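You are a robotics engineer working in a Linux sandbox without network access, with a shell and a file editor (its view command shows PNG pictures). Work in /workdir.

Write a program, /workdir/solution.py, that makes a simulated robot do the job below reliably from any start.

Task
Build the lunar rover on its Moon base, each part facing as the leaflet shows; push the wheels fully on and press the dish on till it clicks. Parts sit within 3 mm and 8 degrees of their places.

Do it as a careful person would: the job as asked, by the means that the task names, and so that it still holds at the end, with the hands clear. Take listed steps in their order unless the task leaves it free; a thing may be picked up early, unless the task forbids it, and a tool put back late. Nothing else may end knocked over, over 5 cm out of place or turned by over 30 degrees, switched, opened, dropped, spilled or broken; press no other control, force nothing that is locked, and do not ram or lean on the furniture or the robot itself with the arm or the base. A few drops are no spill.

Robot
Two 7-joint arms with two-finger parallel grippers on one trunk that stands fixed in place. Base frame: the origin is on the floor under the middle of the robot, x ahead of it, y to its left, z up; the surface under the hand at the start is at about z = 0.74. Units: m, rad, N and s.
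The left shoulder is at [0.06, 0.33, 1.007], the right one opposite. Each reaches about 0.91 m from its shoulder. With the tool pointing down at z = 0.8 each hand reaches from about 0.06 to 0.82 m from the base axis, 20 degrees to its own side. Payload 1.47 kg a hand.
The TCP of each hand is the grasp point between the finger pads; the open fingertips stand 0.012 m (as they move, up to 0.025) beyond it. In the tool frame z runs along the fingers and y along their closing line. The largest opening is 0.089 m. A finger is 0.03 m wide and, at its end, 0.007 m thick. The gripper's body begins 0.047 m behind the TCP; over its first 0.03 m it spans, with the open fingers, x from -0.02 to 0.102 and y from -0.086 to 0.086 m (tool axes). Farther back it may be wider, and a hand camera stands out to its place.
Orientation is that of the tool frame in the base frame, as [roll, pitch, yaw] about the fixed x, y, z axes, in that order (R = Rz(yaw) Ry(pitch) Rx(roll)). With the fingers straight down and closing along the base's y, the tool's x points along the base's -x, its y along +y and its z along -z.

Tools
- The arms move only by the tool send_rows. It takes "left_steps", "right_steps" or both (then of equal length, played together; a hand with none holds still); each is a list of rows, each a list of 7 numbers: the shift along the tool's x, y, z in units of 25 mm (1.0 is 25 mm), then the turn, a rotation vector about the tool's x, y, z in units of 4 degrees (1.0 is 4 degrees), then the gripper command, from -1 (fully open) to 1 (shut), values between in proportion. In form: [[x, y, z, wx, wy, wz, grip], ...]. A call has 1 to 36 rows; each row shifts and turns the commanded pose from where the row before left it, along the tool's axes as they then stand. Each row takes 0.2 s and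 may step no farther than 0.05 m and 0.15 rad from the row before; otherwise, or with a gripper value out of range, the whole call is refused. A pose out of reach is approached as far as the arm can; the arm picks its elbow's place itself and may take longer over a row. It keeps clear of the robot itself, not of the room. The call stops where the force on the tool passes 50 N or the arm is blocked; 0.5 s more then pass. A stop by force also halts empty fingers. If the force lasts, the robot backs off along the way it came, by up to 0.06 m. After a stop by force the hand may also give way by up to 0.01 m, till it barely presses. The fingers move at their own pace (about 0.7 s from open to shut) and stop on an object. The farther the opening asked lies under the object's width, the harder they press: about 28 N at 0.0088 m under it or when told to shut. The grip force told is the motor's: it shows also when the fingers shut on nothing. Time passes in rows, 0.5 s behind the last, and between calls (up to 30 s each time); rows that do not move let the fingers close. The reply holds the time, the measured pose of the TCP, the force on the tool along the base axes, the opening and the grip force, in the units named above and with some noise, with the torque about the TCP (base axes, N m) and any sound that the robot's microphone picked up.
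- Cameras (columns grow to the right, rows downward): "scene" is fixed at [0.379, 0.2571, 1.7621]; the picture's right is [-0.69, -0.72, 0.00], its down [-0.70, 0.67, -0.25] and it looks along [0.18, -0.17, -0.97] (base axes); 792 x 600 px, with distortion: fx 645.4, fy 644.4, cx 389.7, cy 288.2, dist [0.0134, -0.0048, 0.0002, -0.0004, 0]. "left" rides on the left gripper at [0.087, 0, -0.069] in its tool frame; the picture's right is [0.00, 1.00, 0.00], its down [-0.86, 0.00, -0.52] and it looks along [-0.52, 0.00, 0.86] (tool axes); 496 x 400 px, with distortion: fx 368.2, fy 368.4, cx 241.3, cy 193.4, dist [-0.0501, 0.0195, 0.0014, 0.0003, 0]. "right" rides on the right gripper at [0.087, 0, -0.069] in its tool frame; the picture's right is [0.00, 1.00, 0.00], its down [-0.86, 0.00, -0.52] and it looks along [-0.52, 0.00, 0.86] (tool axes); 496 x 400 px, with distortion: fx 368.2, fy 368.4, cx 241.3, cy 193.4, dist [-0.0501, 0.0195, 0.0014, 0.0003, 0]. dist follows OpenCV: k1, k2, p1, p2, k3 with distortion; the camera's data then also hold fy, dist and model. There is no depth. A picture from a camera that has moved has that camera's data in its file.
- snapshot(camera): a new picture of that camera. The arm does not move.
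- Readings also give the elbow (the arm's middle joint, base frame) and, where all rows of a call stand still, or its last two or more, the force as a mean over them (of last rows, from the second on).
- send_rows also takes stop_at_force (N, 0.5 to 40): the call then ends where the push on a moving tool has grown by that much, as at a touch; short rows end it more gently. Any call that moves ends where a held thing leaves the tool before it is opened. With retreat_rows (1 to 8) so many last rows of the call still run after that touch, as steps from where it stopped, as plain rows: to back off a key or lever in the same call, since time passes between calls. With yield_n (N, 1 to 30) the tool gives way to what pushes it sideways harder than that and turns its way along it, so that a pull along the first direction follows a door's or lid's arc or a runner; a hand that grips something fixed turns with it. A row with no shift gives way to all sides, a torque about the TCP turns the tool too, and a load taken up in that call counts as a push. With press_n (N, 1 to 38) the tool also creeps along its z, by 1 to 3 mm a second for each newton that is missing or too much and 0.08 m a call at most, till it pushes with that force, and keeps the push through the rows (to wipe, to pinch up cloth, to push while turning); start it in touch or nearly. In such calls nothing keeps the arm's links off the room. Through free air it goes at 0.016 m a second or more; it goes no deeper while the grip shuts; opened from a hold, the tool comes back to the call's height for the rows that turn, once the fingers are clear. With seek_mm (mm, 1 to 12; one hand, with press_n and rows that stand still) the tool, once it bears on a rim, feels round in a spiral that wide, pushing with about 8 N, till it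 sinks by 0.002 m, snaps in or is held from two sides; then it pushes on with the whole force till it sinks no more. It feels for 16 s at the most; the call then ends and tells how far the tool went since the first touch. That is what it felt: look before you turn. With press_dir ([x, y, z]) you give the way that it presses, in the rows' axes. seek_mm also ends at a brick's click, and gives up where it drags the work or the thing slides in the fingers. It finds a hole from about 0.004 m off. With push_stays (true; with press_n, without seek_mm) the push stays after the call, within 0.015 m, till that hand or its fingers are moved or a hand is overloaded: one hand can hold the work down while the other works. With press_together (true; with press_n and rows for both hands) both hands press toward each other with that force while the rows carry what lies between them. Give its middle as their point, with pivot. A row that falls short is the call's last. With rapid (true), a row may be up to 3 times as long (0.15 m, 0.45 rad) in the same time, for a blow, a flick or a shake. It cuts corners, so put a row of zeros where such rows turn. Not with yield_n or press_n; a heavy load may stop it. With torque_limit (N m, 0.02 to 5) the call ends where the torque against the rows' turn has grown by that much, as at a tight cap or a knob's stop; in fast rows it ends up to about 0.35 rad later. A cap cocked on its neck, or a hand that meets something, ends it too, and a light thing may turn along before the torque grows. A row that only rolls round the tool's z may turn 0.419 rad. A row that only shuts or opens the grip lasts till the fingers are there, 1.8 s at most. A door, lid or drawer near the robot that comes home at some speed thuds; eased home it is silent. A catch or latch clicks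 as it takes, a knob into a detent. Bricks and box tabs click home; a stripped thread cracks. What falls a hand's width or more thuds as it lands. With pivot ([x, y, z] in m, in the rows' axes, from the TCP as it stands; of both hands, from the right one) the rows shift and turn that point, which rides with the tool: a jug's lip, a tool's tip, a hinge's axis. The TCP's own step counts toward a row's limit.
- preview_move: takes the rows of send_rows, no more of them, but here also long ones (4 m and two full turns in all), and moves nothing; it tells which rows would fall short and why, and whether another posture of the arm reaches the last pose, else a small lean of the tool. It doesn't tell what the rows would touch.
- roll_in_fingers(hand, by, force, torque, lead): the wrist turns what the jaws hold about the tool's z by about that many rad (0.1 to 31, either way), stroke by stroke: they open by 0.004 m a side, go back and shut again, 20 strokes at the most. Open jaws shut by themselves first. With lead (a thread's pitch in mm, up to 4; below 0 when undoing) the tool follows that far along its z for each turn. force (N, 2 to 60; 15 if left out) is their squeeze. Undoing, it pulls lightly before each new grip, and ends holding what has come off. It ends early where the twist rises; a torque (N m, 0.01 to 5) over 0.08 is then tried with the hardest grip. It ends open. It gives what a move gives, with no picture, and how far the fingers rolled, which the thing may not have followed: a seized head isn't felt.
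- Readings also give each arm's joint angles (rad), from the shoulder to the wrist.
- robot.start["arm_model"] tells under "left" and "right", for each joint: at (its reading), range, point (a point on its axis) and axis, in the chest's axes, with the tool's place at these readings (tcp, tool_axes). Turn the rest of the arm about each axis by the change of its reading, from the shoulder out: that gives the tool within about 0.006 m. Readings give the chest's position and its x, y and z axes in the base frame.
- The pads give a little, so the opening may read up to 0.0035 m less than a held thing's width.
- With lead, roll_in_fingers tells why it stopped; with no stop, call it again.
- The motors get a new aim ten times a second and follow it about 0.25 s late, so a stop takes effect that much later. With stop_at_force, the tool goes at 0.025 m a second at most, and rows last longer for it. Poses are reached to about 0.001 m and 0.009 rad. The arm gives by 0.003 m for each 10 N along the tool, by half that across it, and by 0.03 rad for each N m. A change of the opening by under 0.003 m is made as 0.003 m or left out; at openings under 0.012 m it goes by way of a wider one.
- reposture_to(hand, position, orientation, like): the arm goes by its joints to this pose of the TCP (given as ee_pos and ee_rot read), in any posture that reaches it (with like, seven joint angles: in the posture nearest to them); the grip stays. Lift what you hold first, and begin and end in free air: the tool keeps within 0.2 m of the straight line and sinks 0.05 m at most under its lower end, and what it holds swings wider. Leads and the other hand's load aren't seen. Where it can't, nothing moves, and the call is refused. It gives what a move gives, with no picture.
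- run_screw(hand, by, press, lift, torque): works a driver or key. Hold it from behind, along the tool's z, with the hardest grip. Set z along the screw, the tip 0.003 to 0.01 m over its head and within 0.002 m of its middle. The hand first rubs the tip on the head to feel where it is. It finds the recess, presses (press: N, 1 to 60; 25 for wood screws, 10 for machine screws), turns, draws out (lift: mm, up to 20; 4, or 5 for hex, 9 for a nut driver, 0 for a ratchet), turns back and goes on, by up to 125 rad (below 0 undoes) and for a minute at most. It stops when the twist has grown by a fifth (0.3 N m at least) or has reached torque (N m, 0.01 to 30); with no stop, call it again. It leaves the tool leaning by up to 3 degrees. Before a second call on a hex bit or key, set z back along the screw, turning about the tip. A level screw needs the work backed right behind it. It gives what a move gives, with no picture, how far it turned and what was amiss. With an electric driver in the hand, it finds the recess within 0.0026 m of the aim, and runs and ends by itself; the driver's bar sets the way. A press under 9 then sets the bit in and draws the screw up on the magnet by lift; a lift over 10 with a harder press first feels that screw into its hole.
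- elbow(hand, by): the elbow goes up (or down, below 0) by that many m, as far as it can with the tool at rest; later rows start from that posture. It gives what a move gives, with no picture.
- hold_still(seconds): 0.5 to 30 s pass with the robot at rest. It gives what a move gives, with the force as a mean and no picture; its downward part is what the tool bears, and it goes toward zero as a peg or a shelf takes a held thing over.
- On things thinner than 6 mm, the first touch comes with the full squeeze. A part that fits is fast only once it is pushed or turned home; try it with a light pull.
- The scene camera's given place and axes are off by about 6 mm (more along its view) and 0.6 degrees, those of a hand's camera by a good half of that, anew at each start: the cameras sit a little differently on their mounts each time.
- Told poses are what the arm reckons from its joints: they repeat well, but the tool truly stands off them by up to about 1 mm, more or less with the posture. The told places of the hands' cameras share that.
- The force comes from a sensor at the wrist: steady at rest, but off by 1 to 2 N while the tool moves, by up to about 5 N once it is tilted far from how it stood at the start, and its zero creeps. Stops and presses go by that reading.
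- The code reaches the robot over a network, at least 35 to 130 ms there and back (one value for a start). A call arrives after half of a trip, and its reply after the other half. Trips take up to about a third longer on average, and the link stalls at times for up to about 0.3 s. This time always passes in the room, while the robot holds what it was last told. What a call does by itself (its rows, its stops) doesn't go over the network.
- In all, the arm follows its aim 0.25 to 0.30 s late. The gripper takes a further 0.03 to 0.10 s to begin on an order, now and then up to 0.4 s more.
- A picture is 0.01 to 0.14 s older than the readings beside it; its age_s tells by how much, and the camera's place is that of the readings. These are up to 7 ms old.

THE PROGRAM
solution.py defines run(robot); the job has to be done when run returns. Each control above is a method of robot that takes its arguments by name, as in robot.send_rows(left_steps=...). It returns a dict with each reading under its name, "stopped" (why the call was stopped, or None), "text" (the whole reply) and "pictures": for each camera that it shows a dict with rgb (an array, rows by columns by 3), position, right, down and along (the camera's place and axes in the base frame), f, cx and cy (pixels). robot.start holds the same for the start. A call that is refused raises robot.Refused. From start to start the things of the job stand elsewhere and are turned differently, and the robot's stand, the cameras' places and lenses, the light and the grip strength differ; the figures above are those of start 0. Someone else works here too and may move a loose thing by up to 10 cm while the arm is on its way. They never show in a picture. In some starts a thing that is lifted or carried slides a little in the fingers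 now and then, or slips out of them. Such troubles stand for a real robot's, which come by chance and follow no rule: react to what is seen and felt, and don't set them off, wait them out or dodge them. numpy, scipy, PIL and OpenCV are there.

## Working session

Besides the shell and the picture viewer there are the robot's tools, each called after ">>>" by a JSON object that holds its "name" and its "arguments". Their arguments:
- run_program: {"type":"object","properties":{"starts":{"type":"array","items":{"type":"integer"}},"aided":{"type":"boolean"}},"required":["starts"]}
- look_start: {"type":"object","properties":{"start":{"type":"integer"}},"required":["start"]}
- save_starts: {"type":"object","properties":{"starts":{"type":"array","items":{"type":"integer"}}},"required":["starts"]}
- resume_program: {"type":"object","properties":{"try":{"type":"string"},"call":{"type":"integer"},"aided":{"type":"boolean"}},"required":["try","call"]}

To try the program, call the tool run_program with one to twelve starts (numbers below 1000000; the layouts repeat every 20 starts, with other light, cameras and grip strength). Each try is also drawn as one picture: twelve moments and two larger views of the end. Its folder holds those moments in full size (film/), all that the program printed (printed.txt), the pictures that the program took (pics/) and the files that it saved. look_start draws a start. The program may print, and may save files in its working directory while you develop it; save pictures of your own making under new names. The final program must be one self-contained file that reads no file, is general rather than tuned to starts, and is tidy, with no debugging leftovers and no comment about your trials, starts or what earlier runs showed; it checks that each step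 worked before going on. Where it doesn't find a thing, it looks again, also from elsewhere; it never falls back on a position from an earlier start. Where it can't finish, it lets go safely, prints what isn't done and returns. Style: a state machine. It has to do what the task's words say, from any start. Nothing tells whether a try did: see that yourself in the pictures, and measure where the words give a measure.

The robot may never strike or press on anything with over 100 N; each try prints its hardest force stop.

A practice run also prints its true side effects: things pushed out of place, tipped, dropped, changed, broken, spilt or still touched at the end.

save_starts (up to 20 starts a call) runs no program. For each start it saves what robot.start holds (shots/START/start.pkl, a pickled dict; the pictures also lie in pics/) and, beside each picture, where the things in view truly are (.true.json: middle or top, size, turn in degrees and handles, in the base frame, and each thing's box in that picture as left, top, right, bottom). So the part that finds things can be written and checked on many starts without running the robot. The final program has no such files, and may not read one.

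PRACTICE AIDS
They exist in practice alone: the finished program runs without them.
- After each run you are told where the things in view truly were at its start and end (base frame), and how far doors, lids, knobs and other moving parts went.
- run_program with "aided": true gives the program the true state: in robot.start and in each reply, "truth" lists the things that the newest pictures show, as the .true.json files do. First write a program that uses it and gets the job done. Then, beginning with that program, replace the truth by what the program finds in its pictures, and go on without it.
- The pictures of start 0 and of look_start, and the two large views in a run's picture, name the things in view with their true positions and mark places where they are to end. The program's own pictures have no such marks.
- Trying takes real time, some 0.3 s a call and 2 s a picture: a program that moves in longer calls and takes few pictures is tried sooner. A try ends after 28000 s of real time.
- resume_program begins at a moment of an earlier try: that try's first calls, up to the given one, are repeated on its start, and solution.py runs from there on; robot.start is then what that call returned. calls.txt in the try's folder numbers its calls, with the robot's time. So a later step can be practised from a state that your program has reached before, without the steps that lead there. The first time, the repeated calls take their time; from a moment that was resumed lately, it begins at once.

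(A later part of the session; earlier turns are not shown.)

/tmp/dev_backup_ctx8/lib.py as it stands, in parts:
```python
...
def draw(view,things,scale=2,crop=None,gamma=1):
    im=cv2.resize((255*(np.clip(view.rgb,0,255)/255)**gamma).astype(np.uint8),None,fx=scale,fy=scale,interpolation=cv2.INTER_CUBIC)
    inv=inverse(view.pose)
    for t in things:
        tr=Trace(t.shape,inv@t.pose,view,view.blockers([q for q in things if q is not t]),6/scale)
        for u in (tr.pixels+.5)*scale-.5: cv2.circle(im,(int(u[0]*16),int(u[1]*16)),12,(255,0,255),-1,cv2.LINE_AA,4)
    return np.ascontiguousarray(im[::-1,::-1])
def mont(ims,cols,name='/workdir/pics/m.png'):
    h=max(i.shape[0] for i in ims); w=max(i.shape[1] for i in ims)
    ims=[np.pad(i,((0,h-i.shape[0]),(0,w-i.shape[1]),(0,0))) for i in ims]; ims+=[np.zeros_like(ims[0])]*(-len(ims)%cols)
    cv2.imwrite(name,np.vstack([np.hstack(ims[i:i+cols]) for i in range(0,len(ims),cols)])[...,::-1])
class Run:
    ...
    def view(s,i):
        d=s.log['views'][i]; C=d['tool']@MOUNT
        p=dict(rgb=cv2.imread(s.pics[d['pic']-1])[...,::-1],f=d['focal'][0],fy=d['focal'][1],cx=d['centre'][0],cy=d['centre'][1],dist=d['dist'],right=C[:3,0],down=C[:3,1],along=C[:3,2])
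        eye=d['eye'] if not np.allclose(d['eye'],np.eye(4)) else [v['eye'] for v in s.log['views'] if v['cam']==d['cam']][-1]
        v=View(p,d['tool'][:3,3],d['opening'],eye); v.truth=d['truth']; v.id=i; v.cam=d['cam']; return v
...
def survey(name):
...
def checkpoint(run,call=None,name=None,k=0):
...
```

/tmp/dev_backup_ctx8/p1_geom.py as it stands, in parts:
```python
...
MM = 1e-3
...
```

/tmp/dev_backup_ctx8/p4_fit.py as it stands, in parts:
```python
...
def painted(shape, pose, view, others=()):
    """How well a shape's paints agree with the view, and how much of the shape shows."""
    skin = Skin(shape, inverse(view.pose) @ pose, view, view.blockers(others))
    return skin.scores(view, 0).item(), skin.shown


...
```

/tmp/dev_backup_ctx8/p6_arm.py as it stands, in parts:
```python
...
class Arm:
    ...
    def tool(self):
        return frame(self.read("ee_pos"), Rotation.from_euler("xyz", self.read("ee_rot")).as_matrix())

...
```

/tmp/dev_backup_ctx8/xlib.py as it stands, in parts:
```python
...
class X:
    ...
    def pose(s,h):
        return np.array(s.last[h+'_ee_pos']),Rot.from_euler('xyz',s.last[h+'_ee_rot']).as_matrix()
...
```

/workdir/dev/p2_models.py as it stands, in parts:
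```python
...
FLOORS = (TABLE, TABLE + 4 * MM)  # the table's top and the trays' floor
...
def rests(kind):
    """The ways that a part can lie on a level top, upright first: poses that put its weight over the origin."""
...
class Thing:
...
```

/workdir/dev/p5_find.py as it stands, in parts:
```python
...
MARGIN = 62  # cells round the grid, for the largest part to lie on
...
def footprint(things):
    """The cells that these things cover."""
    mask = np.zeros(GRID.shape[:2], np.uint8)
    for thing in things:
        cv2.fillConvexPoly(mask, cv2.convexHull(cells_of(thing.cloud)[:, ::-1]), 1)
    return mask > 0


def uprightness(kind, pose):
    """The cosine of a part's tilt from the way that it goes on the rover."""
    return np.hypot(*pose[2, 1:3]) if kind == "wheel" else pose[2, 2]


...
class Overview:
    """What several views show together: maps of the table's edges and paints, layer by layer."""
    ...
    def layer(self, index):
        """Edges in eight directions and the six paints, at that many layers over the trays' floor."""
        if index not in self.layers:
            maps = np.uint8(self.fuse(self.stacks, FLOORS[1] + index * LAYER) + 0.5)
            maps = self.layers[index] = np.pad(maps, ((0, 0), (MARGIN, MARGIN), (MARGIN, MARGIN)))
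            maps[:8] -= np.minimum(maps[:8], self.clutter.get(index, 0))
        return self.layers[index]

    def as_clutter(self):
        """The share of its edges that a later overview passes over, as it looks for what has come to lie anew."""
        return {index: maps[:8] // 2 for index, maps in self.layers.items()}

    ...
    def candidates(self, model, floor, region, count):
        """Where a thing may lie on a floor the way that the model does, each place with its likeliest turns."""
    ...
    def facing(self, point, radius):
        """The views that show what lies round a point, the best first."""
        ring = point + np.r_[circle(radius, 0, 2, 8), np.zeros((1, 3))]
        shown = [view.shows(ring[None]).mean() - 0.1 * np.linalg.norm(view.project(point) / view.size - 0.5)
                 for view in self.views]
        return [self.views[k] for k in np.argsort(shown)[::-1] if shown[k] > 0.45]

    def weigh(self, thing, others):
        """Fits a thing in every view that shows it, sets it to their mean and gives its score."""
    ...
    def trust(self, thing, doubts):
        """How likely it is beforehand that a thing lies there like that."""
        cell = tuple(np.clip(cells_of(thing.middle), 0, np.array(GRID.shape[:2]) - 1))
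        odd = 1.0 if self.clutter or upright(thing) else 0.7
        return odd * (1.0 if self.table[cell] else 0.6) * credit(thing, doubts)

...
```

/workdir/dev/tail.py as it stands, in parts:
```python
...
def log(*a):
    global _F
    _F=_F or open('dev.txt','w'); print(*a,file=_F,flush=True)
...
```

```bash
cd /workdir/runs/022_start310 && grep -n "DROPPED" dev.txt; n=$(grep -n "DROPPED dish" dev.txt | cut -d: -f1); sed -n "$((n-8)),$((n+110))p" dev.txt | cut -c1-220
```

```text
37:DROPPED wheel at [ 0.38  -0.133  0.854]
271:DROPPED seat at [0.417 0.171 0.839]
423:DROPPED dish at [ 0.448 -0.275  0.874]
   v128 find_rover sup 0.61 moved [-0.5  0.3 -0.3] [-0.1  0.3  0.5]
   judge mast short -0.1 aside 0.4 turn 0.2 sup 0.71
#999 t0 r1474 CHOOSE mast 
#999 t0 r1474 APPROACH dish right [ 468. -329.  744.] cost 3.0 w12 lean 0/0 roll 330/267
   v129 closer dish score 0.61 moved [-0.3 -0.4 -0.1] [-0.   0.   1.2]
#1006 t0 r1481 GRASP dish 
   v130 grasp sup 0.65 moved [ 0.5  0.3 -0.1] [-0.   0.1  1. ]
#1012 t0 r1488 CARRY dish 
DROPPED dish at [ 0.448 -0.275  0.874]
!! SETBACK the way was cut short
#1016 t1379 r1493 PUT_ASIDE dish 
#1017 t1380 r1494 INSPECT dish 
   v131 find_rover sup 0.65 moved [-0.1  0.6 -0.4] [ 0.2 -0.2 -0. ]
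   v132 find_rover sup 0.75 moved [ 0.7 -0.2 -1.1] [-0.1  0.3  0.1]
   judge wheel short 0.5 aside 0.4 turn 0.3 sup 0.71
   judge wheel short 0.2 aside 0.4 turn 0.6 sup 0.75
   judge wheel short 0.2 aside 0.2 turn 0.5 sup 0.40
   judge fender short -0.2 aside 0.4 turn 4.3 sup 0.70
   judge fender short -0.2 aside 0.7 turn 4.3 sup 0.57
   judge fender short 0.2 aside 0.5 turn 3.2 sup 0.73
   judge fender short 0.2 aside 0.3 turn 4.2 sup 0.61
   judge seat short 0.3 aside 0.3 turn 0.7 sup 0.78
   judge seat short 0.2 aside 0.4 turn 1.0 sup 0.80
   judge console short -0.2 aside 0.4 turn 0.2 sup 0.77
   judge camera short -0.1 aside 0.2 turn 0.5 sup 0.69
   judge mast short -0.3 aside 0.1 turn 0.2 sup 0.57
#1043 t0 r1520 SURVEY dish 
   base [440.3   4.1 740. ] [  0.    0.  -80.7] dish(534,-325,761)!
#1100 t0 r1574 CHOOSE dish 
#1100 t0 r1574 EXAMINE dish 
#1116 t0 r1595 CHOOSE dish 
#1116 t0 r1606 APPROACH dish right [ 539. -331.  773.] cost 35.9 w54 lean 38/53 roll 75/277
   #1118 t1525.3 repost r [0.5078, -0.2838, 0.827] err [-0.2 -0.3 -0.1] [ 1.07  0.2  -0.76  2.42 -0.96  0.64 -1.01] like [ 0.44  0.18  0.    2.49  0.    0.39 -1.7 ]  
   v144 closer dish score 0.64 moved [ 2.3 -0.1 -1.5] [ 0. -0.  0.]
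#1121 t0 r1618 GRASP dish 
   v145 grasp sup 0.48 moved [-1.2  1.5  0.6] [ 0.1  0.1 -0.2]
#1128 t0 r1625 CARRY dish 
   #1130 t1541.1 repost r [0.5759, -0.2399, 0.8196] err [ 0.3 -0.1 -0.1] [ 1.25  0.6  -0.89  2.14 -0.61  0.61  0.43] like [ 0.51  0.44  0.    2.17  0.    0.51 -0.03]  
   #1131 t1543.8 repost r [0.6193, -0.1591, 0.8169] err [-0.1  0.1 -0.1] [ 1.1   0.78 -0.64  1.75 -0.64  0.91  2.09] like [0.64 0.7  0.   1.79 0.   0.76 1.7 ]  
#1132 t1545 r1632 ALIGN dish 
   v146 seen_in_hand sup 0.69 moved [ 1.   0.2 -1.3] [-0.  -0.1 -0. ]
   v146 seen_in_hand sup 0.69 moved [ 1.   0.2 -1.3] [-0.1 -0.1  0. ]
#1139 t1552 r1639 SET_DOWN dish 
   #1142 t1556 r 1  [0.6194, -0.1594, 0.7685] F [1.1, 0.7, 0.6] o 0.0535  
   #1143 t1557 r 1  [0.6195, -0.1593, 0.7672] F [1.0, 0.5, 0.5] o 0.0535  
   #1144 t1558 r 1  [0.6194, -0.159, 0.7661] F [1.1, 0.6, 0.7] o 0.0535  
   #1145 t1558 r 1  [0.6194, -0.1591, 0.7662] F [1.0, 0.6, 0.7] o 0.0535  
   #1146 t1559 r 1  [0.6194, -0.1592, 0.7651] F [1.2, 0.5, 0.8] o 0.0535  
   #1147 t1560 r 1  [0.6195, -0.1592, 0.7647] F [1.1, 0.8, 2.1] o 0.0535  
   v147 closer dish score 0.30 moved [0.3 1.9 0.5] [ 2.8 -0.  -1.8]
#1152 t0 r1665 SURVEY dish 
   #1154 t1569.3 repost r [0.5467, -0.1807, 0.915] err [0.5 0.3 0.1] [ 1.14  0.26 -0.63  2.04 -0.65  1.01  1.72] like [0.64 0.24 0.   2.08 0.   0.9  1.44]  
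   base [426.6  15.4 740. ] [  0.    0.  -63.6] dish(626,-172,762)!
#1208 t0 r1720 CHOOSE dish 
#1208 t0 r1720 APPROACH dish right [ 620. -160.  753.] cost 13.1 w12 lean 47/10 roll 60/258
   v156 closer dish score 0.71 moved [ 9.   2.1 -1.7] [ -1.3 -11.4   0.5]
#1215 t0 r1727 CHOOSE dish 
#1215 t0 r1727 APPROACH dish right [ 623. -162.  744.] cost 10.5 w12 lean 36/10 roll 63/258
   v157 closer dish score 0.67 moved [0.2 0.3 0.2] [-0.1  0.   0.1]
#1220 t0 r1731 GRASP dish 
   v158 grasp sup 0.77 moved [-0.3  0.   0. ] [0.  0.  0.4]
#1227 t0 r1737 CARRY dish 
#1232 t1664 r1745 ALIGN dish 
   v159 seen_in_hand sup 0.82 moved [ 0.1  0.  -0.2] [0.1 0.2 0. ]
   v159 seen_in_hand sup 0.82 moved [ 0.1  0.  -0.2] [0.1 0.2 0.1]
   v159 find_rover sup 0.19 moved [-7.4  0.4  0. ] [-0.   0.   1.4]
!! SETBACK its place isn't where it was
#1234 t0 r1747 PUT_ASIDE dish 
#1240 t1674 r1755 SET_DOWN dish 
   #1244 t1686 r 1  [0.6404, -0.1967, 0.7791] F [0.6, 0.5, 0.2] o 0.0115  
   #1245 t1687 r 1  [0.6404, -0.1967, 0.7792] F [0.7, 0.3, 0.3] o 0.0115  
   #1246 t1688 r 1  [0.6404, -0.1967, 0.778] F [0.6, 0.5, 0.4] o 0.0115  
   #1247 t1689 r 1  [0.6404, -0.1966, 0.777] F [0.5, 0.5, 0.5] o 0.0115  
   #1248 t1690 r 1  [0.6404, -0.1966, 0.777] F [0.4, 0.5, 0.6] o 0.0115  
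   #1249 t1690 r 1  [0.6403, -0.1966, 0.7761] F [0.7, 0.6, 0.3] o 0.0115  
   #1250 t1691 r 1  [0.6405, -0.1966, 0.7759] F [0.3, 0.3, 2.0] o 0.0115  
#1255 t0 r1773 SURVEY dish 
   base [426.1  15.  740. ] [  0.    0.  -63.6] dish(626,-174,758)!
#1311 t0 r1819 CHOOSE dish 
#1311 t0 r1819 EXAMINE dish 
#1329 t0 r1839 CHOOSE dish 
#1329 t0 r1839 APPROACH dish right [ 623. -163.  748.] cost 11.0 w12 lean 38/10 roll 63/258
   v172 closer dish score 0.53 moved [-0.3 -0.3 -0.5] [-0.9  0.   0.8]
#1335 t0 r1847 GRASP dish 
   v173 grasp sup 0.51 moved [-0.3  0.5 -0.1] [-0.  -0.  -0.2]
#1342 t0 r1853 CARRY dish 
#1347 t1817 r1863 ALIGN dish 
   v174 seen_in_hand sup 0.80 moved [-1.   0.   1.7] [ 0.1 -2.2 -0. ]
   v174 seen_in_hand sup 0.80 moved [-1.   0.   1.7] [ 0.1 -2.2 -0. ]
   v174 find_rover sup 0.24 moved [-6.6 -2.1  0. ] [ 0.  -0.  -2.8]
!! SETBACK its place isn't where it was
#1349 t0 r1867 PUT_ASIDE dish 
#1355 t1828 r1880 SET_DOWN dish 
   #1359 t1840 r 1  [0.6413, -0.1982, 0.7801] F [0.4, 0.4, 0.3] o 0.0115  
   #1360 t1841 r 1  [0.6413, -0.1982, 0.7802] F [0.4, 0.4, 0.4] o 0.0115  
   #1361 t1842 r 1  [0.6412, -0.1983, 0.7793] F [0.6, 0.3, 0.4] o 0.0115  
   #1362 t1843 r 1  [0.6415, -0.1983, 0.7783] F [0.2, 0.2, 0.7] o 0.0115  
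   #1363 t1844 r 1  [0.6415, -0.1983, 0.7783] F [0.5, 0.3, 0.5] o 0.0115  
   #1364 t1844 r 1  [0.6415, -0.1983, 0.7782] F [-0.1, 0.2, 2.9] o 0.0115  
#1369 t0 r1897 SURVEY dish 
   base [427.  17. 740.] [  0.    0.  -63.9] dish(625,-175,758)!
#1425 t0 r1942 CHOOSE dish 
#1425 t0 r1942 EXAMINE dish 
#1443 t0 r1964 CHOOSE dish 
#1443 t0 r1964 APPROACH dish right [ 624. -163.  747.] cost 10.5 w12 lean 36/10 roll 63/259
   v187 closer dish score 0.66 moved [ 1.7 -0.3 -2.5] [-0.3 -0.2  0.6]
#1449 t0 r1972 GRASP dish 
   v188 grasp sup 0.76 moved [-0.4  0.5  0. ] [ 0.  0. -0.]
#1454 t0 r1977 CARRY dish 
#1459 t1969 r1984 ALIGN dish 
   v189 seen_in_hand sup 0.81 moved [ 0.1  0.  -0.2] [0.1 0.2 0. ]
   v189 seen_in_hand sup 0.81 moved [ 0.1  0.  -0.2] [0.1 0.2 0. ]
   v189 find_rover sup 0.23 moved [-4.6 -4.1  0. ] [ 0.   0.  -2.6]
!! SETBACK its place isn't where it was
#1461 t0 r1986 PUT_ASIDE dish 
#1467 t1980 r1995 SET_DOWN dish 
   #1471 t1992 r 1  [0.6418, -0.1967, 0.7817] F [0.5, 0.1, 0.1] o 0.0115  
   #1472 t1992 r 1  [0.6416, -0.1967, 0.7817] F [0.5, 0.2, 0.1] o 0.0115  
   #1473 t1993 r 1  [0.6415, -0.1967, 0.7803] F [0.4, 0.1, 0.1] o 0.0115  
```

```bash
cd /workdir/runs/022_start311 && n=$(grep -n "DROPPED" dev.txt | cut -d: -f1); sed -n "$((n-3)),$((n+45))p" dev.txt | cut -c1-260
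```

```text
   v36 grasp sup 0.76 moved [ 0.3  0.2 -0.1] [-0.   0.  -0.2]
#284 t0 r459 CARRY fender 
   #287 t384 r 3  [0.4581, -0.0031, 0.8781] F [0.1, -0.3, 0.2] o 0.0884  {'heard': 'thud'}
DROPPED fender at [ 0.485 -0.02   0.832]
!! SETBACK the way was cut short
#288 t385 r465 PUT_ASIDE fender 
#289 t386 r466 INSPECT fender 
   v37 find_rover sup 0.77 moved [-0.1  0.9 -0.2] [ 0.1  0.1 -0. ]
   v38 find_rover sup 0.70 moved [ 0.9  1.6 -1.9] [ 0.4 -0.6  0.1]
   judge wheel short 0.6 aside 0.6 turn 1.0 sup 0.68
   judge wheel short 0.7 aside 0.5 turn 1.3 sup 0.74
   judge wheel short 0.4 aside 0.1 turn 0.5 sup 0.69
   judge wheel short 0.2 aside 0.3 turn 0.6 sup 0.76
#318 t0 r496 SURVEY fender 
   base [391.7  96.6 740. ] [  -0.    -0.  -114.1] fend(529,-165,758) fend(433,-92,758) fend(434,-165,758) seat(479,294,766) seat(415,287,766) dish(469,-237,760) came(543,301,763) cons(355,282,765) mast(540,-243,777) fend(492,-132,758)!
#376 t0 r557 CHOOSE fender 
#376 t0 r557 EXAMINE fender 
#393 t0 r591 CHOOSE fender 
#393 t0 r604 APPROACH fender right [ 505. -136.  772.] cost 26.7 w22 lean 50/40 roll 28/294
   #395 REFUSED reposture_to it found no way there; nothing moved
   SHORT right [ 3.8 -2.   2.2] [ 0.  -1.5  6.9] [ 0.016  1.332  0.571  0.419 -0.058  2.155 -2.334] 1]
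right hand out of reach, approached as far as the arm can: row 1 (row 1: the arm is stretched; short by 0.005 m and 0.122 rad)
right joints allow a turn about the tool's z of: [5.585, -0.698]
chest position: [0.0001, -0.0001, 1.0069]
chest axes: [[1.0, 0.0, 0.0], [0.0, 1.0, 0.0], [0.0, 0.0, 1.0]]
!! SETBACK the hand didn't get there
#397 t539 r624 SURVEY fender 
   base [391.9  96.3 740. ] [  -0.    -0.  -114.1] fend(529,-166,758) fend(433,-93,758) fend(434,-165,758) seat(480,294,766) seat(415,287,766) dish(469,-237,760) came(544,301,763) cons(355,282,764) mast(540,-243,777) fend(492,-132,758)!
#452 t0 r679 CHOOSE fender 
#452 t0 r686 APPROACH fender right [ 505. -136.  772.] cost 26.5 w22 lean 50/40 roll 28/293
   #456 REFUSED reposture_to it found no way there; nothing moved
   SHORT right [ 6.4 -7.5 -0.7] [-0.2 -1.   0.5] [ 0.066  1.281  0.237  0.456  0.218  2.159 -2.532] 
right hand out of reach, approached as far as the arm can: row 4 (row 4: the arm is stretched; short by 0.01 m and 0.017 rad)
right joints allow a turn about the tool's z of: [5.76, -0.524]
chest position: [0.0001, -0.0, 1.0069]
chest axes: [[1.0, 0.0, 0.0], [0.0, 1.0, -0.0001], [0.0, 0.0001, 1.0]]
!! SETBACK the hand didn't get there
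#457 t616 r698 SURVEY fender 
   base [392.1  96.6 740. ] [  -0.   -0. -114.] fend(529,-165,758) fend(434,-93,758) fend(434,-166,758) seat(480,294,766) seat(415,287,766) dish(469,-237,760) came(543,301,763) cons(355,283,764) mast(539,-243,777) fend(492,-132,758)!
#513 t0 r755 CHOOSE fender 
#513 t0 r760 APPROACH fender right [ 505. -136.  772.] cost 26.4 w22 lean 50/40 roll 28/294
   #517 REFUSED reposture_to it found no way there; nothing moved
   SHORT right [ 8.8 -7.4 -1.7] [-0.  -0.9  0.2] [ 0.08   1.299  0.204  0.414  0.244  2.185 -2.539] t hand out of reach, approached as far as the arm can: row 3 (row 3: the arm is stretched; short by 0.011 m and 0.017 rad)
right joints allow a turn about the tool's z of: [5.585, -0.524]
chest position: [0.0002, -0.0001, 1.0069]
chest axes: [[1.0, 0.0, -0.0001], [0.0, 1.0, 0.0], [0.0001, 0.0, 1.0]]
!! SETBACK the hand didn't get there
#518 t693 r771 SURVEY fender 
   base [391.9  96.6 740. ] [  -0.    -0.  -114.1] fend(529,-165,758) fend(433,-93,758) fend(434,-165,758) seat(479,294,766) seat(415,287,766) dish(469,-237,760) came(543,301,763) cons(354,282,764) mast(540,-243,777) fend(492,-132,758)!
```

```bash
cd /workdir/runs/022_start314 && n=$(grep -n "DROPPED seat" dev.txt | cut -d: -f1); sed -n "$((n-6)),$((n+90))p" dev.txt | cut -c1-240
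```

```text
#526 t0 r894 CHOOSE fender 
#526 t0 r894 APPROACH seat left [606. 146. 744.] cost 0.0 w6 lean 0/0 roll 113/330
   v70 closer seat score 0.46 moved [-0.9  0.2  0. ] [-0.1 -0.   0.3]
#539 t0 r906 GRASP seat 
   v71 grasp sup 0.60 moved [ 0. -0.  0.] [-0.   0.   0.9]
#544 t0 r914 CARRY seat 
DROPPED seat at [0.588 0.103 0.839]
!! SETBACK the way was cut short
#548 t755 r919 PUT_ASIDE seat 
#549 t756 r920 INSPECT seat 
   v72 find_rover sup 0.67 moved [-1.3 -0.4 -1.1] [-0.3  0.5 -0.6]
   v73 find_rover sup 0.60 moved [ 0.7  1.4 -1.4] [ 0.1 -0.8  0.1]
   judge wheel short 0.7 aside 0.5 turn 10.6 sup 0.56
   judge wheel short 0.9 aside 0.3 turn 1.1 sup 0.63
   judge wheel short 1.9 aside 1.3 turn 0.4 sup 0.74
   judge fender short 0.5 aside 0.6 turn 2.3 sup 0.66
   judge fender short 0.1 aside 0.3 turn 3.5 sup 0.65
   judge fender short 0.1 aside 0.4 turn 4.4 sup 0.65
   judge fender short 0.2 aside 0.5 turn 2.3 sup 0.63
#570 t0 r942 SURVEY seat 
   base [523.2 -44.3 740. ] [  0.    0.  106.6] seat(541,141,766) dish(542,-395,760) cons(481,139,765) mast(637,-393,777) seat(713,541,767) came(566,-43,808)
#626 t0 r1001 CHOOSE seat 
#626 t0 r1001 EXAMINE seat 
#644 t0 r1040 CHOOSE seat 
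#644 t0 r1040 EXAMINE seat 
#668 t0 r1075 CHOOSE seat 
#668 t0 r1075 APPROACH seat left [541. 141. 744.] cost 0.0 w6 lean 0/0 roll 296/147
   v88 closer seat score 0.51 moved [-1.   0.2  0. ] [ 0.  -0.   0.2]
#676 t0 r1100 GRASP seat 
   v89 grasp sup 0.61 moved [-0.1 -0.2  0. ] [ 0.  -0.  -0.2]
#683 t0 r1107 CARRY seat 
#687 t956 r1113 ALIGN seat 
   v90 seen_in_hand sup 0.71 moved [-0.4  0.1 -0.1] [-0.1  1.4 -0.1]
   v90 seen_in_hand sup 0.71 moved [-0.5  0.1 -0. ] [-0.   1.6 -0. ]
   v90 find_rover sup 0.60 moved [-2.3 -3.   0.1] [-0.1  0.1 -0.5]
   v91 seen_in_hand sup 0.71 moved [-0.5  0.   0. ] [-0.1  1.6 -0. ]
   v91 seen_in_hand sup 0.71 moved [-0.5  0.   0. ] [-0.1  1.6 -0. ]
   v91 find_rover sup 0.63 moved [0.2 0.  0.3] [ 0.   0.2 -0.1]
#695 t965 r1122 INSERT seat 
   #696 t968 l 14 {'stop_at_force': 2.5} [0.4861, -0.0359, 0.8461] F [0.6, -0.1, -0.3] o 0.006  
   #697 t969 l 1  [0.4859, -0.0356, 0.8447] F [0.5, 0.1, -0.3] o 0.006  
   #698 t970 l 1  [0.4859, -0.0356, 0.8448] F [0.6, 0.0, -0.3] o 0.006  
   #699 t971 l 1  [0.486, -0.0356, 0.8436] F [0.7, -0.3, -0.3] o 0.006  
   #700 t972 l 1  [0.4862, -0.0358, 0.8434] F [0.6, -0.3, 1.5] o 0.006  
#700 t972 r1134 RELEASE seat off [ 0.1 -0.1  0.8] [-0.1  0.1 -0. ]
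   v92 find_rover sup 0.61 moved [-0.3 -0.1  0.1] [-0.1  0.3  0.2]
   judge seat short 0.8 aside 0.2 turn 0.8 sup 0.70
#705 t0 r1139 CHOOSE seat 
!! SETBACK not found
#705 t0 r1139 SURVEY seat 
   base [524.9 -45.5 740. ] [  0.    0.  106.7] dish(542,-395,760) cons(480,139,765) mast(637,-393,777) seat(481,-37,797)! came(674,165,763)
#755 t0 r1182 CHOOSE seat 
#755 t0 r1182 EXAMINE seat 
#776 t0 r1210 CHOOSE seat 
#776 t0 r1210 EXAMINE seat 
#799 t0 r1252 CHOOSE seat 
!! SETBACK no way to bring it
#799 t0 r1267 SURVEY seat 
   base [523.5 -44.6 740. ] [  0.    0.  106.7] dish(542,-395,760) cons(480,139,764) mast(636,-393,777) came(675,165,763) seat(437,-102,806)!
#855 t0 r1337 CHOOSE seat 
#855 t0 r1337 EXAMINE seat 
#872 t0 r1376 CHOOSE seat 
!! SETBACK not found
#872 t0 r1376 SURVEY seat 
   base [523.4 -44.2 740. ] [  0.    0.  106.7] dish(542,-395,760) cons(481,139,764) mast(637,-393,777) came(675,165,763) seat(442,-74,806)!
#927 t0 r1440 CHOOSE seat 
#927 t0 r1440 EXAMINE seat 
#944 t0 r1481 CHOOSE seat 
!! SETBACK no way to bring it
#944 t0 r1496 SURVEY seat 
   base [525.  -45.5 740. ] [  0.    0.  106.7] dish(542,-395,760) cons(480,139,764) mast(637,-393,777) came(674,165,763) seat(514,-98,806)!
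#1000 t0 r1563 CHOOSE seat 
#1000 t0 r1563 EXAMINE seat 
#1016 t0 r1605 CHOOSE seat 
!! SETBACK no way to bring it
#1016 t0 r1625 SURVEY seat 
   base [523.2 -44.5 740. ] [  0.    0.  106.6] dish(542,-395,760) cons(479,139,764) mast(636,-393,777) came(676,165,763) seat(444,-73,806)!
#1072 t0 r1693 CHOOSE seat 
#1072 t0 r1693 EXAMINE seat 
#1089 t0 r1734 CHOOSE seat 
!! SETBACK not found
#1089 t0 r1734 SURVEY seat 
   base [523.4 -44.3 740. ] [  0.    0.  106.7] dish(542,-395,760) cons(481,139,764) mast(637,-393,777) came(676,165,763) seat(782,406,767)
#1144 t0 r1793 CHOOSE seat 
#1144 t0 r1793 EXAMINE seat 
#1144 t0 r1793 CHOOSE seat 
!! SETBACK not found
#1144 t0 r1793 SURVEY seat 
   base [525.1 -45.5 740. ] [  0.    0.  106.7] dish(542,-395,760) cons(480,139,764) mast(637,-393,777) came(675,165,763) seat(553,-87,806)!
#1198 t0 r1846 CHOOSE seat 
#1198 t0 r1846 EXAMINE seat 
#1215 t0 r1893 CHOOSE seat 
!! SETBACK not found
#1215 t0 r1893 SURVEY seat 
   base [523.5 -44.4 740. ] [  0.    0.  106.6] dish(542,-395,760) cons(479,139,764) mast(636,-393,777) came(675,165,763) seat(808,640,767)
#1271 t0 r1953 CHOOSE seat 
#1271 t0 r1953 EXAMINE seat 
```

```bash
cd /workdir/dev && cat show.py; python3 - <<'P'
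from lib import *
r=Run('022_start310')
ims=[]
for i in (146,147,148,149,152,159):
    v=r.view(i); ims.append(draw(v,[],1))
    print(i,v.cam,v.tool[:3,3].round(3),[(o['name'],o['centre'],o.get('yaw'),o.get('tilt')) for o in v.truth if 'chassis' in o['name'] or 'base' in o['name']])
mont(ims,3)
for i in range(128,160):
    d=r.log['views'][i]; print(i,d['cam'],round(d['clock']),[(o['centre'],o.get('yaw'),o.get('tilt')) for o in d['truth'] if 'chassis' in o['name'] or 'base' in o['name']])
P
sed -n '1140,1165p' /workdir/runs/022_start310/calls.txt | cut -c1-200
```

```text
from lib import *
r=Run(sys.argv[1]); ids=eval(sys.argv[2]); cols=int(sys.argv[3]); sc=float(sys.argv[4]); ims=[]
for i in ids:
    v=r.view(i); im=draw(v,r.fits(i) if len(sys.argv)<6 else [],sc,gamma=.8)
    cv2.putText(im,'v%d '%i+' '.join('%.2f'%f.support for f in r.fits(i)),(5,im.shape[0]-8),0,.6,(255,255,0),2); ims.append(im)
mont(ims,cols)
146 right [ 0.62  -0.159  0.817] [('moon base', [0.441, 0.005, 0.756], -81.0, 0), ('rover chassis', [0.434, 0.003, 0.782], -81.0, 0)]
147 right [ 0.587 -0.101  0.816] [('moon base', [0.432, 0.017, 0.756], -77.0, 0), ('rover chassis', [0.412, 0.012, 0.801], -65.0, 21)]
148 left [0.407 0.215 1.057] [('moon base', [0.432, 0.017, 0.756], -77.0, 0), ('rover chassis', [0.419, 0.008, 0.797], -64.0, 12)]
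149 left [0.531 0.202 1.029] [('moon base', [0.432, 0.017, 0.756], -77.0, 0), ('rover chassis', [0.419, 0.008, 0.797], -64.0, 12)]
152 right [ 0.406 -0.151  1.057] [('moon base', [0.432, 0.017, 0.756], -77.0, 0), ('rover chassis', [0.419, 0.008, 0.797], -64.0, 12)]
159 right [ 0.32  -0.007  0.924] [('moon base', [0.432, 0.017, 0.756], -77.0, 0), ('rover chassis', [0.419, 0.008, 0.797], -64.0, 12)]
128 right 1356 [([0.441, 0.005, 0.756], -81.0, 0), ([0.434, 0.003, 0.782], -81.0, 0)]
129 right 1364 [([0.441, 0.005, 0.756], -81.0, 0), ([0.434, 0.003, 0.782], -81.0, 0)]
130 right 1374 [([0.441, 0.005, 0.756], -81.0, 0), ([0.434, 0.003, 0.782], -81.0, 0)]
131 left 1396 [([0.441, 0.005, 0.756], -81.0, 0), ([0.434, 0.003, 0.782], -81.0, 0)]
132 right 1414 [([0.441, 0.005, 0.756], -81.0, 0), ([0.434, 0.003, 0.782], -81.0, 0)]
133 left 1433 [([0.441, 0.005, 0.756], -81.0, 0), ([0.434, 0.003, 0.782], -81.0, 0)]
134 left 1437 [([0.441, 0.005, 0.756], -81.0, 0), ([0.434, 0.003, 0.782], -81.0, 0)]
135 left 1443 [([0.441, 0.005, 0.756], -81.0, 0), ([0.434, 0.003, 0.782], -81.0, 0)]
136 left 1449 [([0.441, 0.005, 0.756], -81.0, 0), ([0.434, 0.003, 0.782], -81.0, 0)]
137 right 1463 [([0.441, 0.005, 0.756], -81.0, 0), ([0.434, 0.003, 0.782], -81.0, 0)]
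138 right 1467 [([0.441, 0.005, 0.756], -81.0, 0), ([0.434, 0.003, 0.782], -81.0, 0)]
139 right 1472 [([0.441, 0.005, 0.756], -81.0, 0), ([0.434, 0.003, 0.782], -81.0, 0)]
140 right 1479 [([0.441, 0.005, 0.756], -81.0, 0), ([0.434, 0.003, 0.782], -81.0, 0)]
141 right 1493 [([0.441, 0.005, 0.756], -81.0, 0), ([0.434, 0.003, 0.782], -81.0, 0)]
142 right 1499 [([0.441, 0.005, 0.756], -81.0, 0), ([0.434, 0.003, 0.782], -81.0, 0)]
143 right 1505 [([0.441, 0.005, 0.756], -81.0, 0), ([0.434, 0.003, 0.782], -81.0, 0)]
144 right 1527 [([0.441, 0.005, 0.756], -81.0, 0), ([0.434, 0.003, 0.782], -81.0, 0)]
145 right 1537 [([0.441, 0.005, 0.756], -81.0, 0), ([0.434, 0.003, 0.782], -81.0, 0)]
146 right 1546 [([0.441, 0.005, 0.756], -81.0, 0), ([0.434, 0.003, 0.782], -81.0, 0)]
147 right 1566 [([0.432, 0.017, 0.756], -77.0, 0), ([0.412, 0.012, 0.801], -65.0, 21)]
148 left 1583 [([0.432, 0.017, 0.756], -77.0, 0), ([0.419, 0.008, 0.797], -64.0, 12)]
149 left 1587 [([0.432, 0.017, 0.756], -77.0, 0), ([0.419, 0.008, 0.797], -64.0, 12)]
150 left 1594 [([0.432, 0.017, 0.756], -77.0, 0), ([0.419, 0.008, 0.797], -64.0, 12)]
151 left 1600 [([0.432, 0.017, 0.756], -77.0, 0), ([0.419, 0.008, 0.797], -64.0, 12)]
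152 right 1615 [([0.432, 0.017, 0.756], -77.0, 0), ([0.419, 0.008, 0.797], -64.0, 12)]
153 right 1619 [([0.432, 0.017, 0.756], -77.0, 0), ([0.419, 0.008, 0.797], -64.0, 12)]
154 right 1625 [([0.432, 0.017, 0.756], -77.0, 0), ([0.419, 0.008, 0.797], -64.0, 12)]
155 right 1631 [([0.432, 0.017, 0.756], -77.0, 0), ([0.419, 0.008, 0.797], -64.0, 12)]
156 right 1641 [([0.432, 0.017, 0.756], -77.0, 0), ([0.419, 0.008, 0.797], -64.0, 12)]
157 right 1646 [([0.432, 0.017, 0.756], -77.0, 0), ([0.419, 0.008, 0.797], -64.0, 12)]
158 right 1655 [([0.432, 0.017, 0.756], -77.0, 0), ([0.419, 0.008, 0.797], -64.0, 12)]
159 right 1665 [([0.432, 0.017, 0.756], -77.0, 0), ([0.419, 0.008, 0.797], -64.0, 12)]
1140 1553.2 s send_rows
1141 1555.2 s send_rows
1142 1556.0 s send_rows
1143 1556.8 s send_rows
1144 1557.6 s send_rows
1145 1558.4 s send_rows
1146 1559.2 s send_rows
1147 1560.0 s send_rows
1148 1561.0 s send_rows
1149 1563.6 s send_rows
1150 1564.6 s send_rows
1151 1565.7 s hold_still
1152 1565.8 s snapshot
1153 1567.3 s send_rows
1154 1569.3 s reposture_to
1155 1571.5 s reposture_to
1156 1573.1 s reposture_to
1157 1574.6 s reposture_to
1158 1575.4 s send_rows
1159 1576.4 s send_rows
1160 1578.6 s reposture_to
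1161 1580.8 s reposture_to
1162 1581.6 s send_rows
1163 1582.7 s hold_still
1164 1582.8 s snapshot
1165 1583.8 s send_rows
```

View /workdir/pics/m.png

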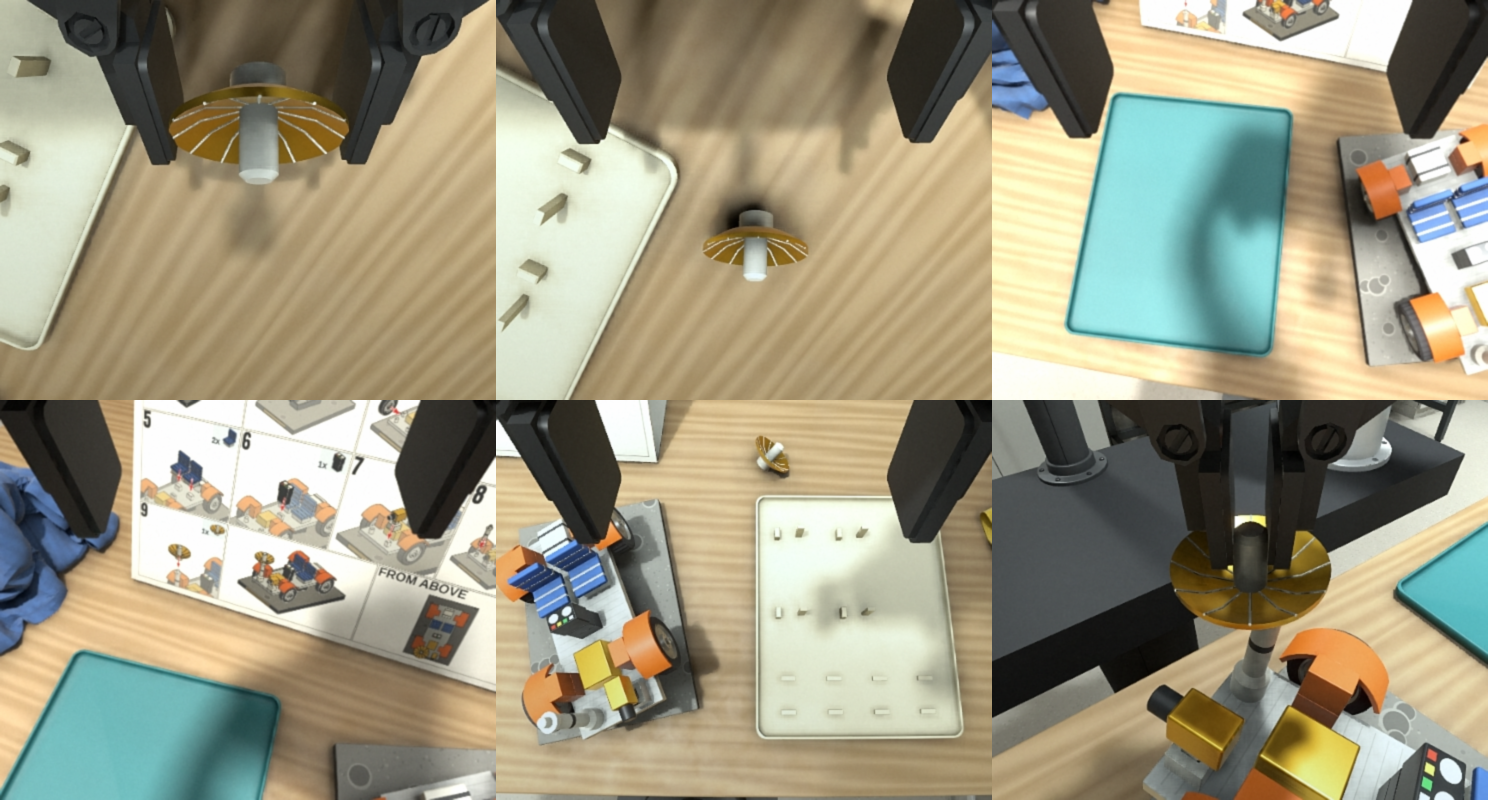

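```bash
cd /workdir/dev && python3 - <<'P'
from lib import *
r=Run('022_start314')
ims=[]
for i in (74,75,76,79,101,107):
    v=r.view(i); ims.append(draw(v,[],1))
    print(i,v.cam,v.tool[:3,3].round(3),[(o['name'],o['centre'],o.get('yaw'),o.get('tilt')) for o in v.truth if 'seat' in o['name']])
mont(ims,3)
P
```

```text
74 left [0.408 0.215 1.057] [('blue rover seat', [0.542, 0.142, 0.767], -85.0, 0), ('blue rover seat', [0.708, 0.121, 0.765], 143.0, 72)]
75 left [0.531 0.202 1.028] [('blue rover seat', [0.542, 0.142, 0.767], -85.0, 0), ('blue rover seat', [0.708, 0.121, 0.765], 143.0, 72)]
76 left [0.566 0.419 1.033] [('blue rover seat', [0.542, 0.142, 0.767], -85.0, 0), ('blue rover seat', [0.708, 0.121, 0.765], 143.0, 72)]
79 right [ 0.528 -0.139  1.028] [('blue rover seat', [0.542, 0.142, 0.767], -85.0, 0), ('blue rover seat', [0.708, 0.121, 0.765], 143.0, 72)]
101 left [0.658 0.151 0.902] [('blue rover seat', [0.5, -0.031, 0.813], 106.0, 0), ('blue rover seat', [0.708, 0.121, 0.765], 143.0, 72)]
107 left [0.429 0.17  1.058] [('blue rover seat', [0.5, -0.031, 0.813], 106.0, 0), ('blue rover seat', [0.708, 0.121, 0.765], 143.0, 72)]
```

View /workdir/pics/m.png

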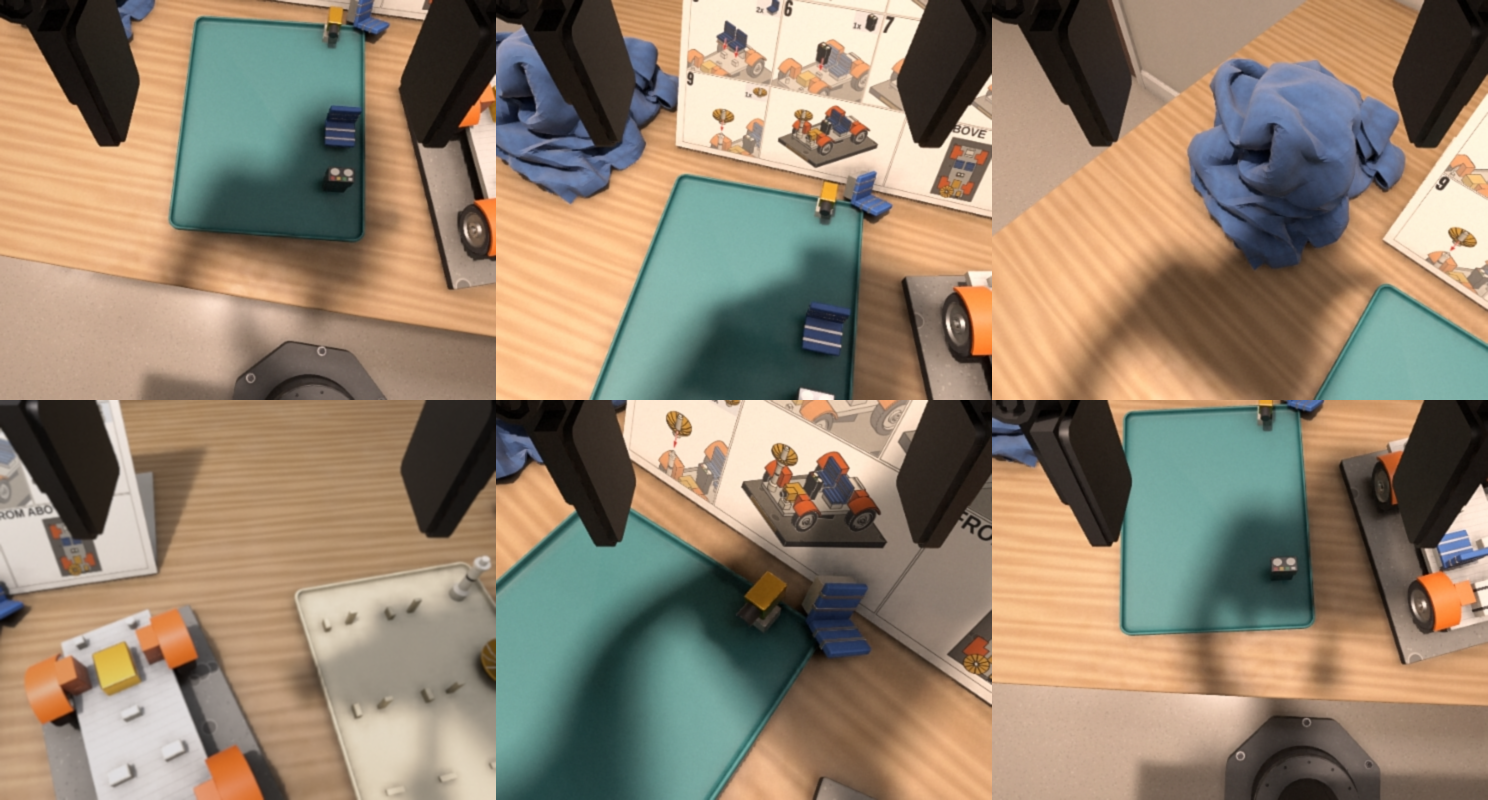

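```bash
cd /workdir/dev && cat > t_lost.py <<'P'
from lib import *
n,i0,call,kind=sys.argv[1],int(sys.argv[2]),int(sys.argv[3]),sys.argv[4]; c=np.array(eval(sys.argv[5]))
r=Run(n); b=checkpoint(r,call); V0,T0=survey(n); O0=Overview(V0); [O0.layer(k) for k in range(14)]
V=[r.view(i) for i in range(i0,i0+8)]; O=Overview(V,O0.as_clutter()); standing=[b.base]+b.built
known=[t for t in b.loose if t.kind!=kind]
free, floors = ~footprint(standing[2:]+known), []
for carrier, top in reversed(list(zip(standing, (15 * MM, 33.7 * MM)))):
    floors.append((carrier.pose[2, 3] + top, free & footprint([carrier]))); free &= ~footprint([carrier])
floors.append((FLOORS[1],free))
tr=[t for q in rests(kind) for f,reg in floors for t in O.candidates(Thing(kind,q),f,reg,6)]
tr.sort(key=lambda t:-t[0]*O.trust(t[1],[])**2)
for k,(s,t) in enumerate(tr):
    near=np.linalg.norm((t.middle-c)[:2])<.02
    if k<14 or near: print(k,'%.3f'%s,'trust %.2f'%O.trust(t,[]),(t.middle*1e3).round(),'up %.1f'%uprightness(kind,t.pose),'weigh %.2f'%O.weigh(t,standing+known),'paint',[round(painted(t.shape,t.pose,v,standing+known)[0],2) for v in O.facing(t.middle,.01)],'TRUE' if near else '')
im=np.uint8(np.dstack([O.table*80+O.wood*80,O.layer(3)[12][MARGIN:-MARGIN,MARGIN:-MARGIN],O.layer(3)[:8].max(0)[MARGIN:-MARGIN,MARGIN:-MARGIN]]))
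mont([cv2.resize(im[::-1,::-1],None,fx=2,fy=2)],1)
P
python3 t_lost.py 022_start314 74 626 seat "(0.708,0.121,0.765)"
```

```text
0 0.190 trust 1.00 [715. 540. 766.] up 1.0 weigh 0.25 paint [0.87] 
1 0.175 trust 1.00 [720. 542. 761.] up 0.0 weigh 0.19 paint [0.62] 
2 0.172 trust 1.00 [713. 537. 766.] up 1.0 weigh 0.23 paint [0.91] 
3 0.169 trust 1.00 [725. 535. 761.] up -0.0 weigh 0.27 paint [0.86] 
4 0.166 trust 1.00 [795. 625. 752.] up -0.7 weigh 0.16 paint [0.77] 
5 0.165 trust 1.00 [703. 530. 763.] up 0.3 weigh 0.29 paint [0.95, 0.87] 
6 0.162 trust 1.00 [578. -35. 806.] up -0.0 weigh 0.12 paint [0.38, 0.37] 
7 0.160 trust 1.00 [433. -78. 806.] up -0.0 weigh 0.22 paint [0.53] 
8 0.159 trust 1.00 [805. 630. 766.] up 1.0 weigh 0.20 paint [0.85] 
9 0.157 trust 1.00 [778. 407. 766.] up 1.0 weigh 0.24 paint [0.73, 0.79] 
10 0.151 trust 1.00 [730. 540. 761.] up -0.0 weigh 0.21 paint [0.93] 
11 0.148 trust 1.00 [445. -70. 797.] up -0.7 weigh 0.22 paint [0.43] 
12 0.147 trust 1.00 [725. 547. 761.] up 0.0 weigh 0.19 paint [0.9] 
13 0.146 trust 1.00 [ 440. -103.  806.] up -0.0 weigh 0.16 paint [0.54] 
139 0.161 trust 0.60 [705. 125. 761.] up 0.0 weigh 0.26 paint [0.75, 0.67] TRUE
145 0.144 trust 0.60 [708. 127. 761.] up -0.0 weigh 0.28 paint [0.73, 0.67] TRUE
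150 0.137 trust 0.60 [695. 120. 766.] up 1.0 weigh 0.25 paint [0.64, 0.61] TRUE
156 0.128 trust 0.60 [710. 125. 752.] up -0.7 weigh 0.23 paint [0.58, 0.56] TRUE
158 0.125 trust 0.60 [693. 117. 766.] up 1.0 weigh 0.18 paint [0.41, 0.38] TRUE
164 0.120 trust 0.60 [703. 127. 761.] up -0.0 weigh 0.23 paint [0.81, 0.72] TRUE
169 0.115 trust 0.60 [705. 120. 752.] up -0.7 weigh 0.22 paint [0.63, 0.64] TRUE
```

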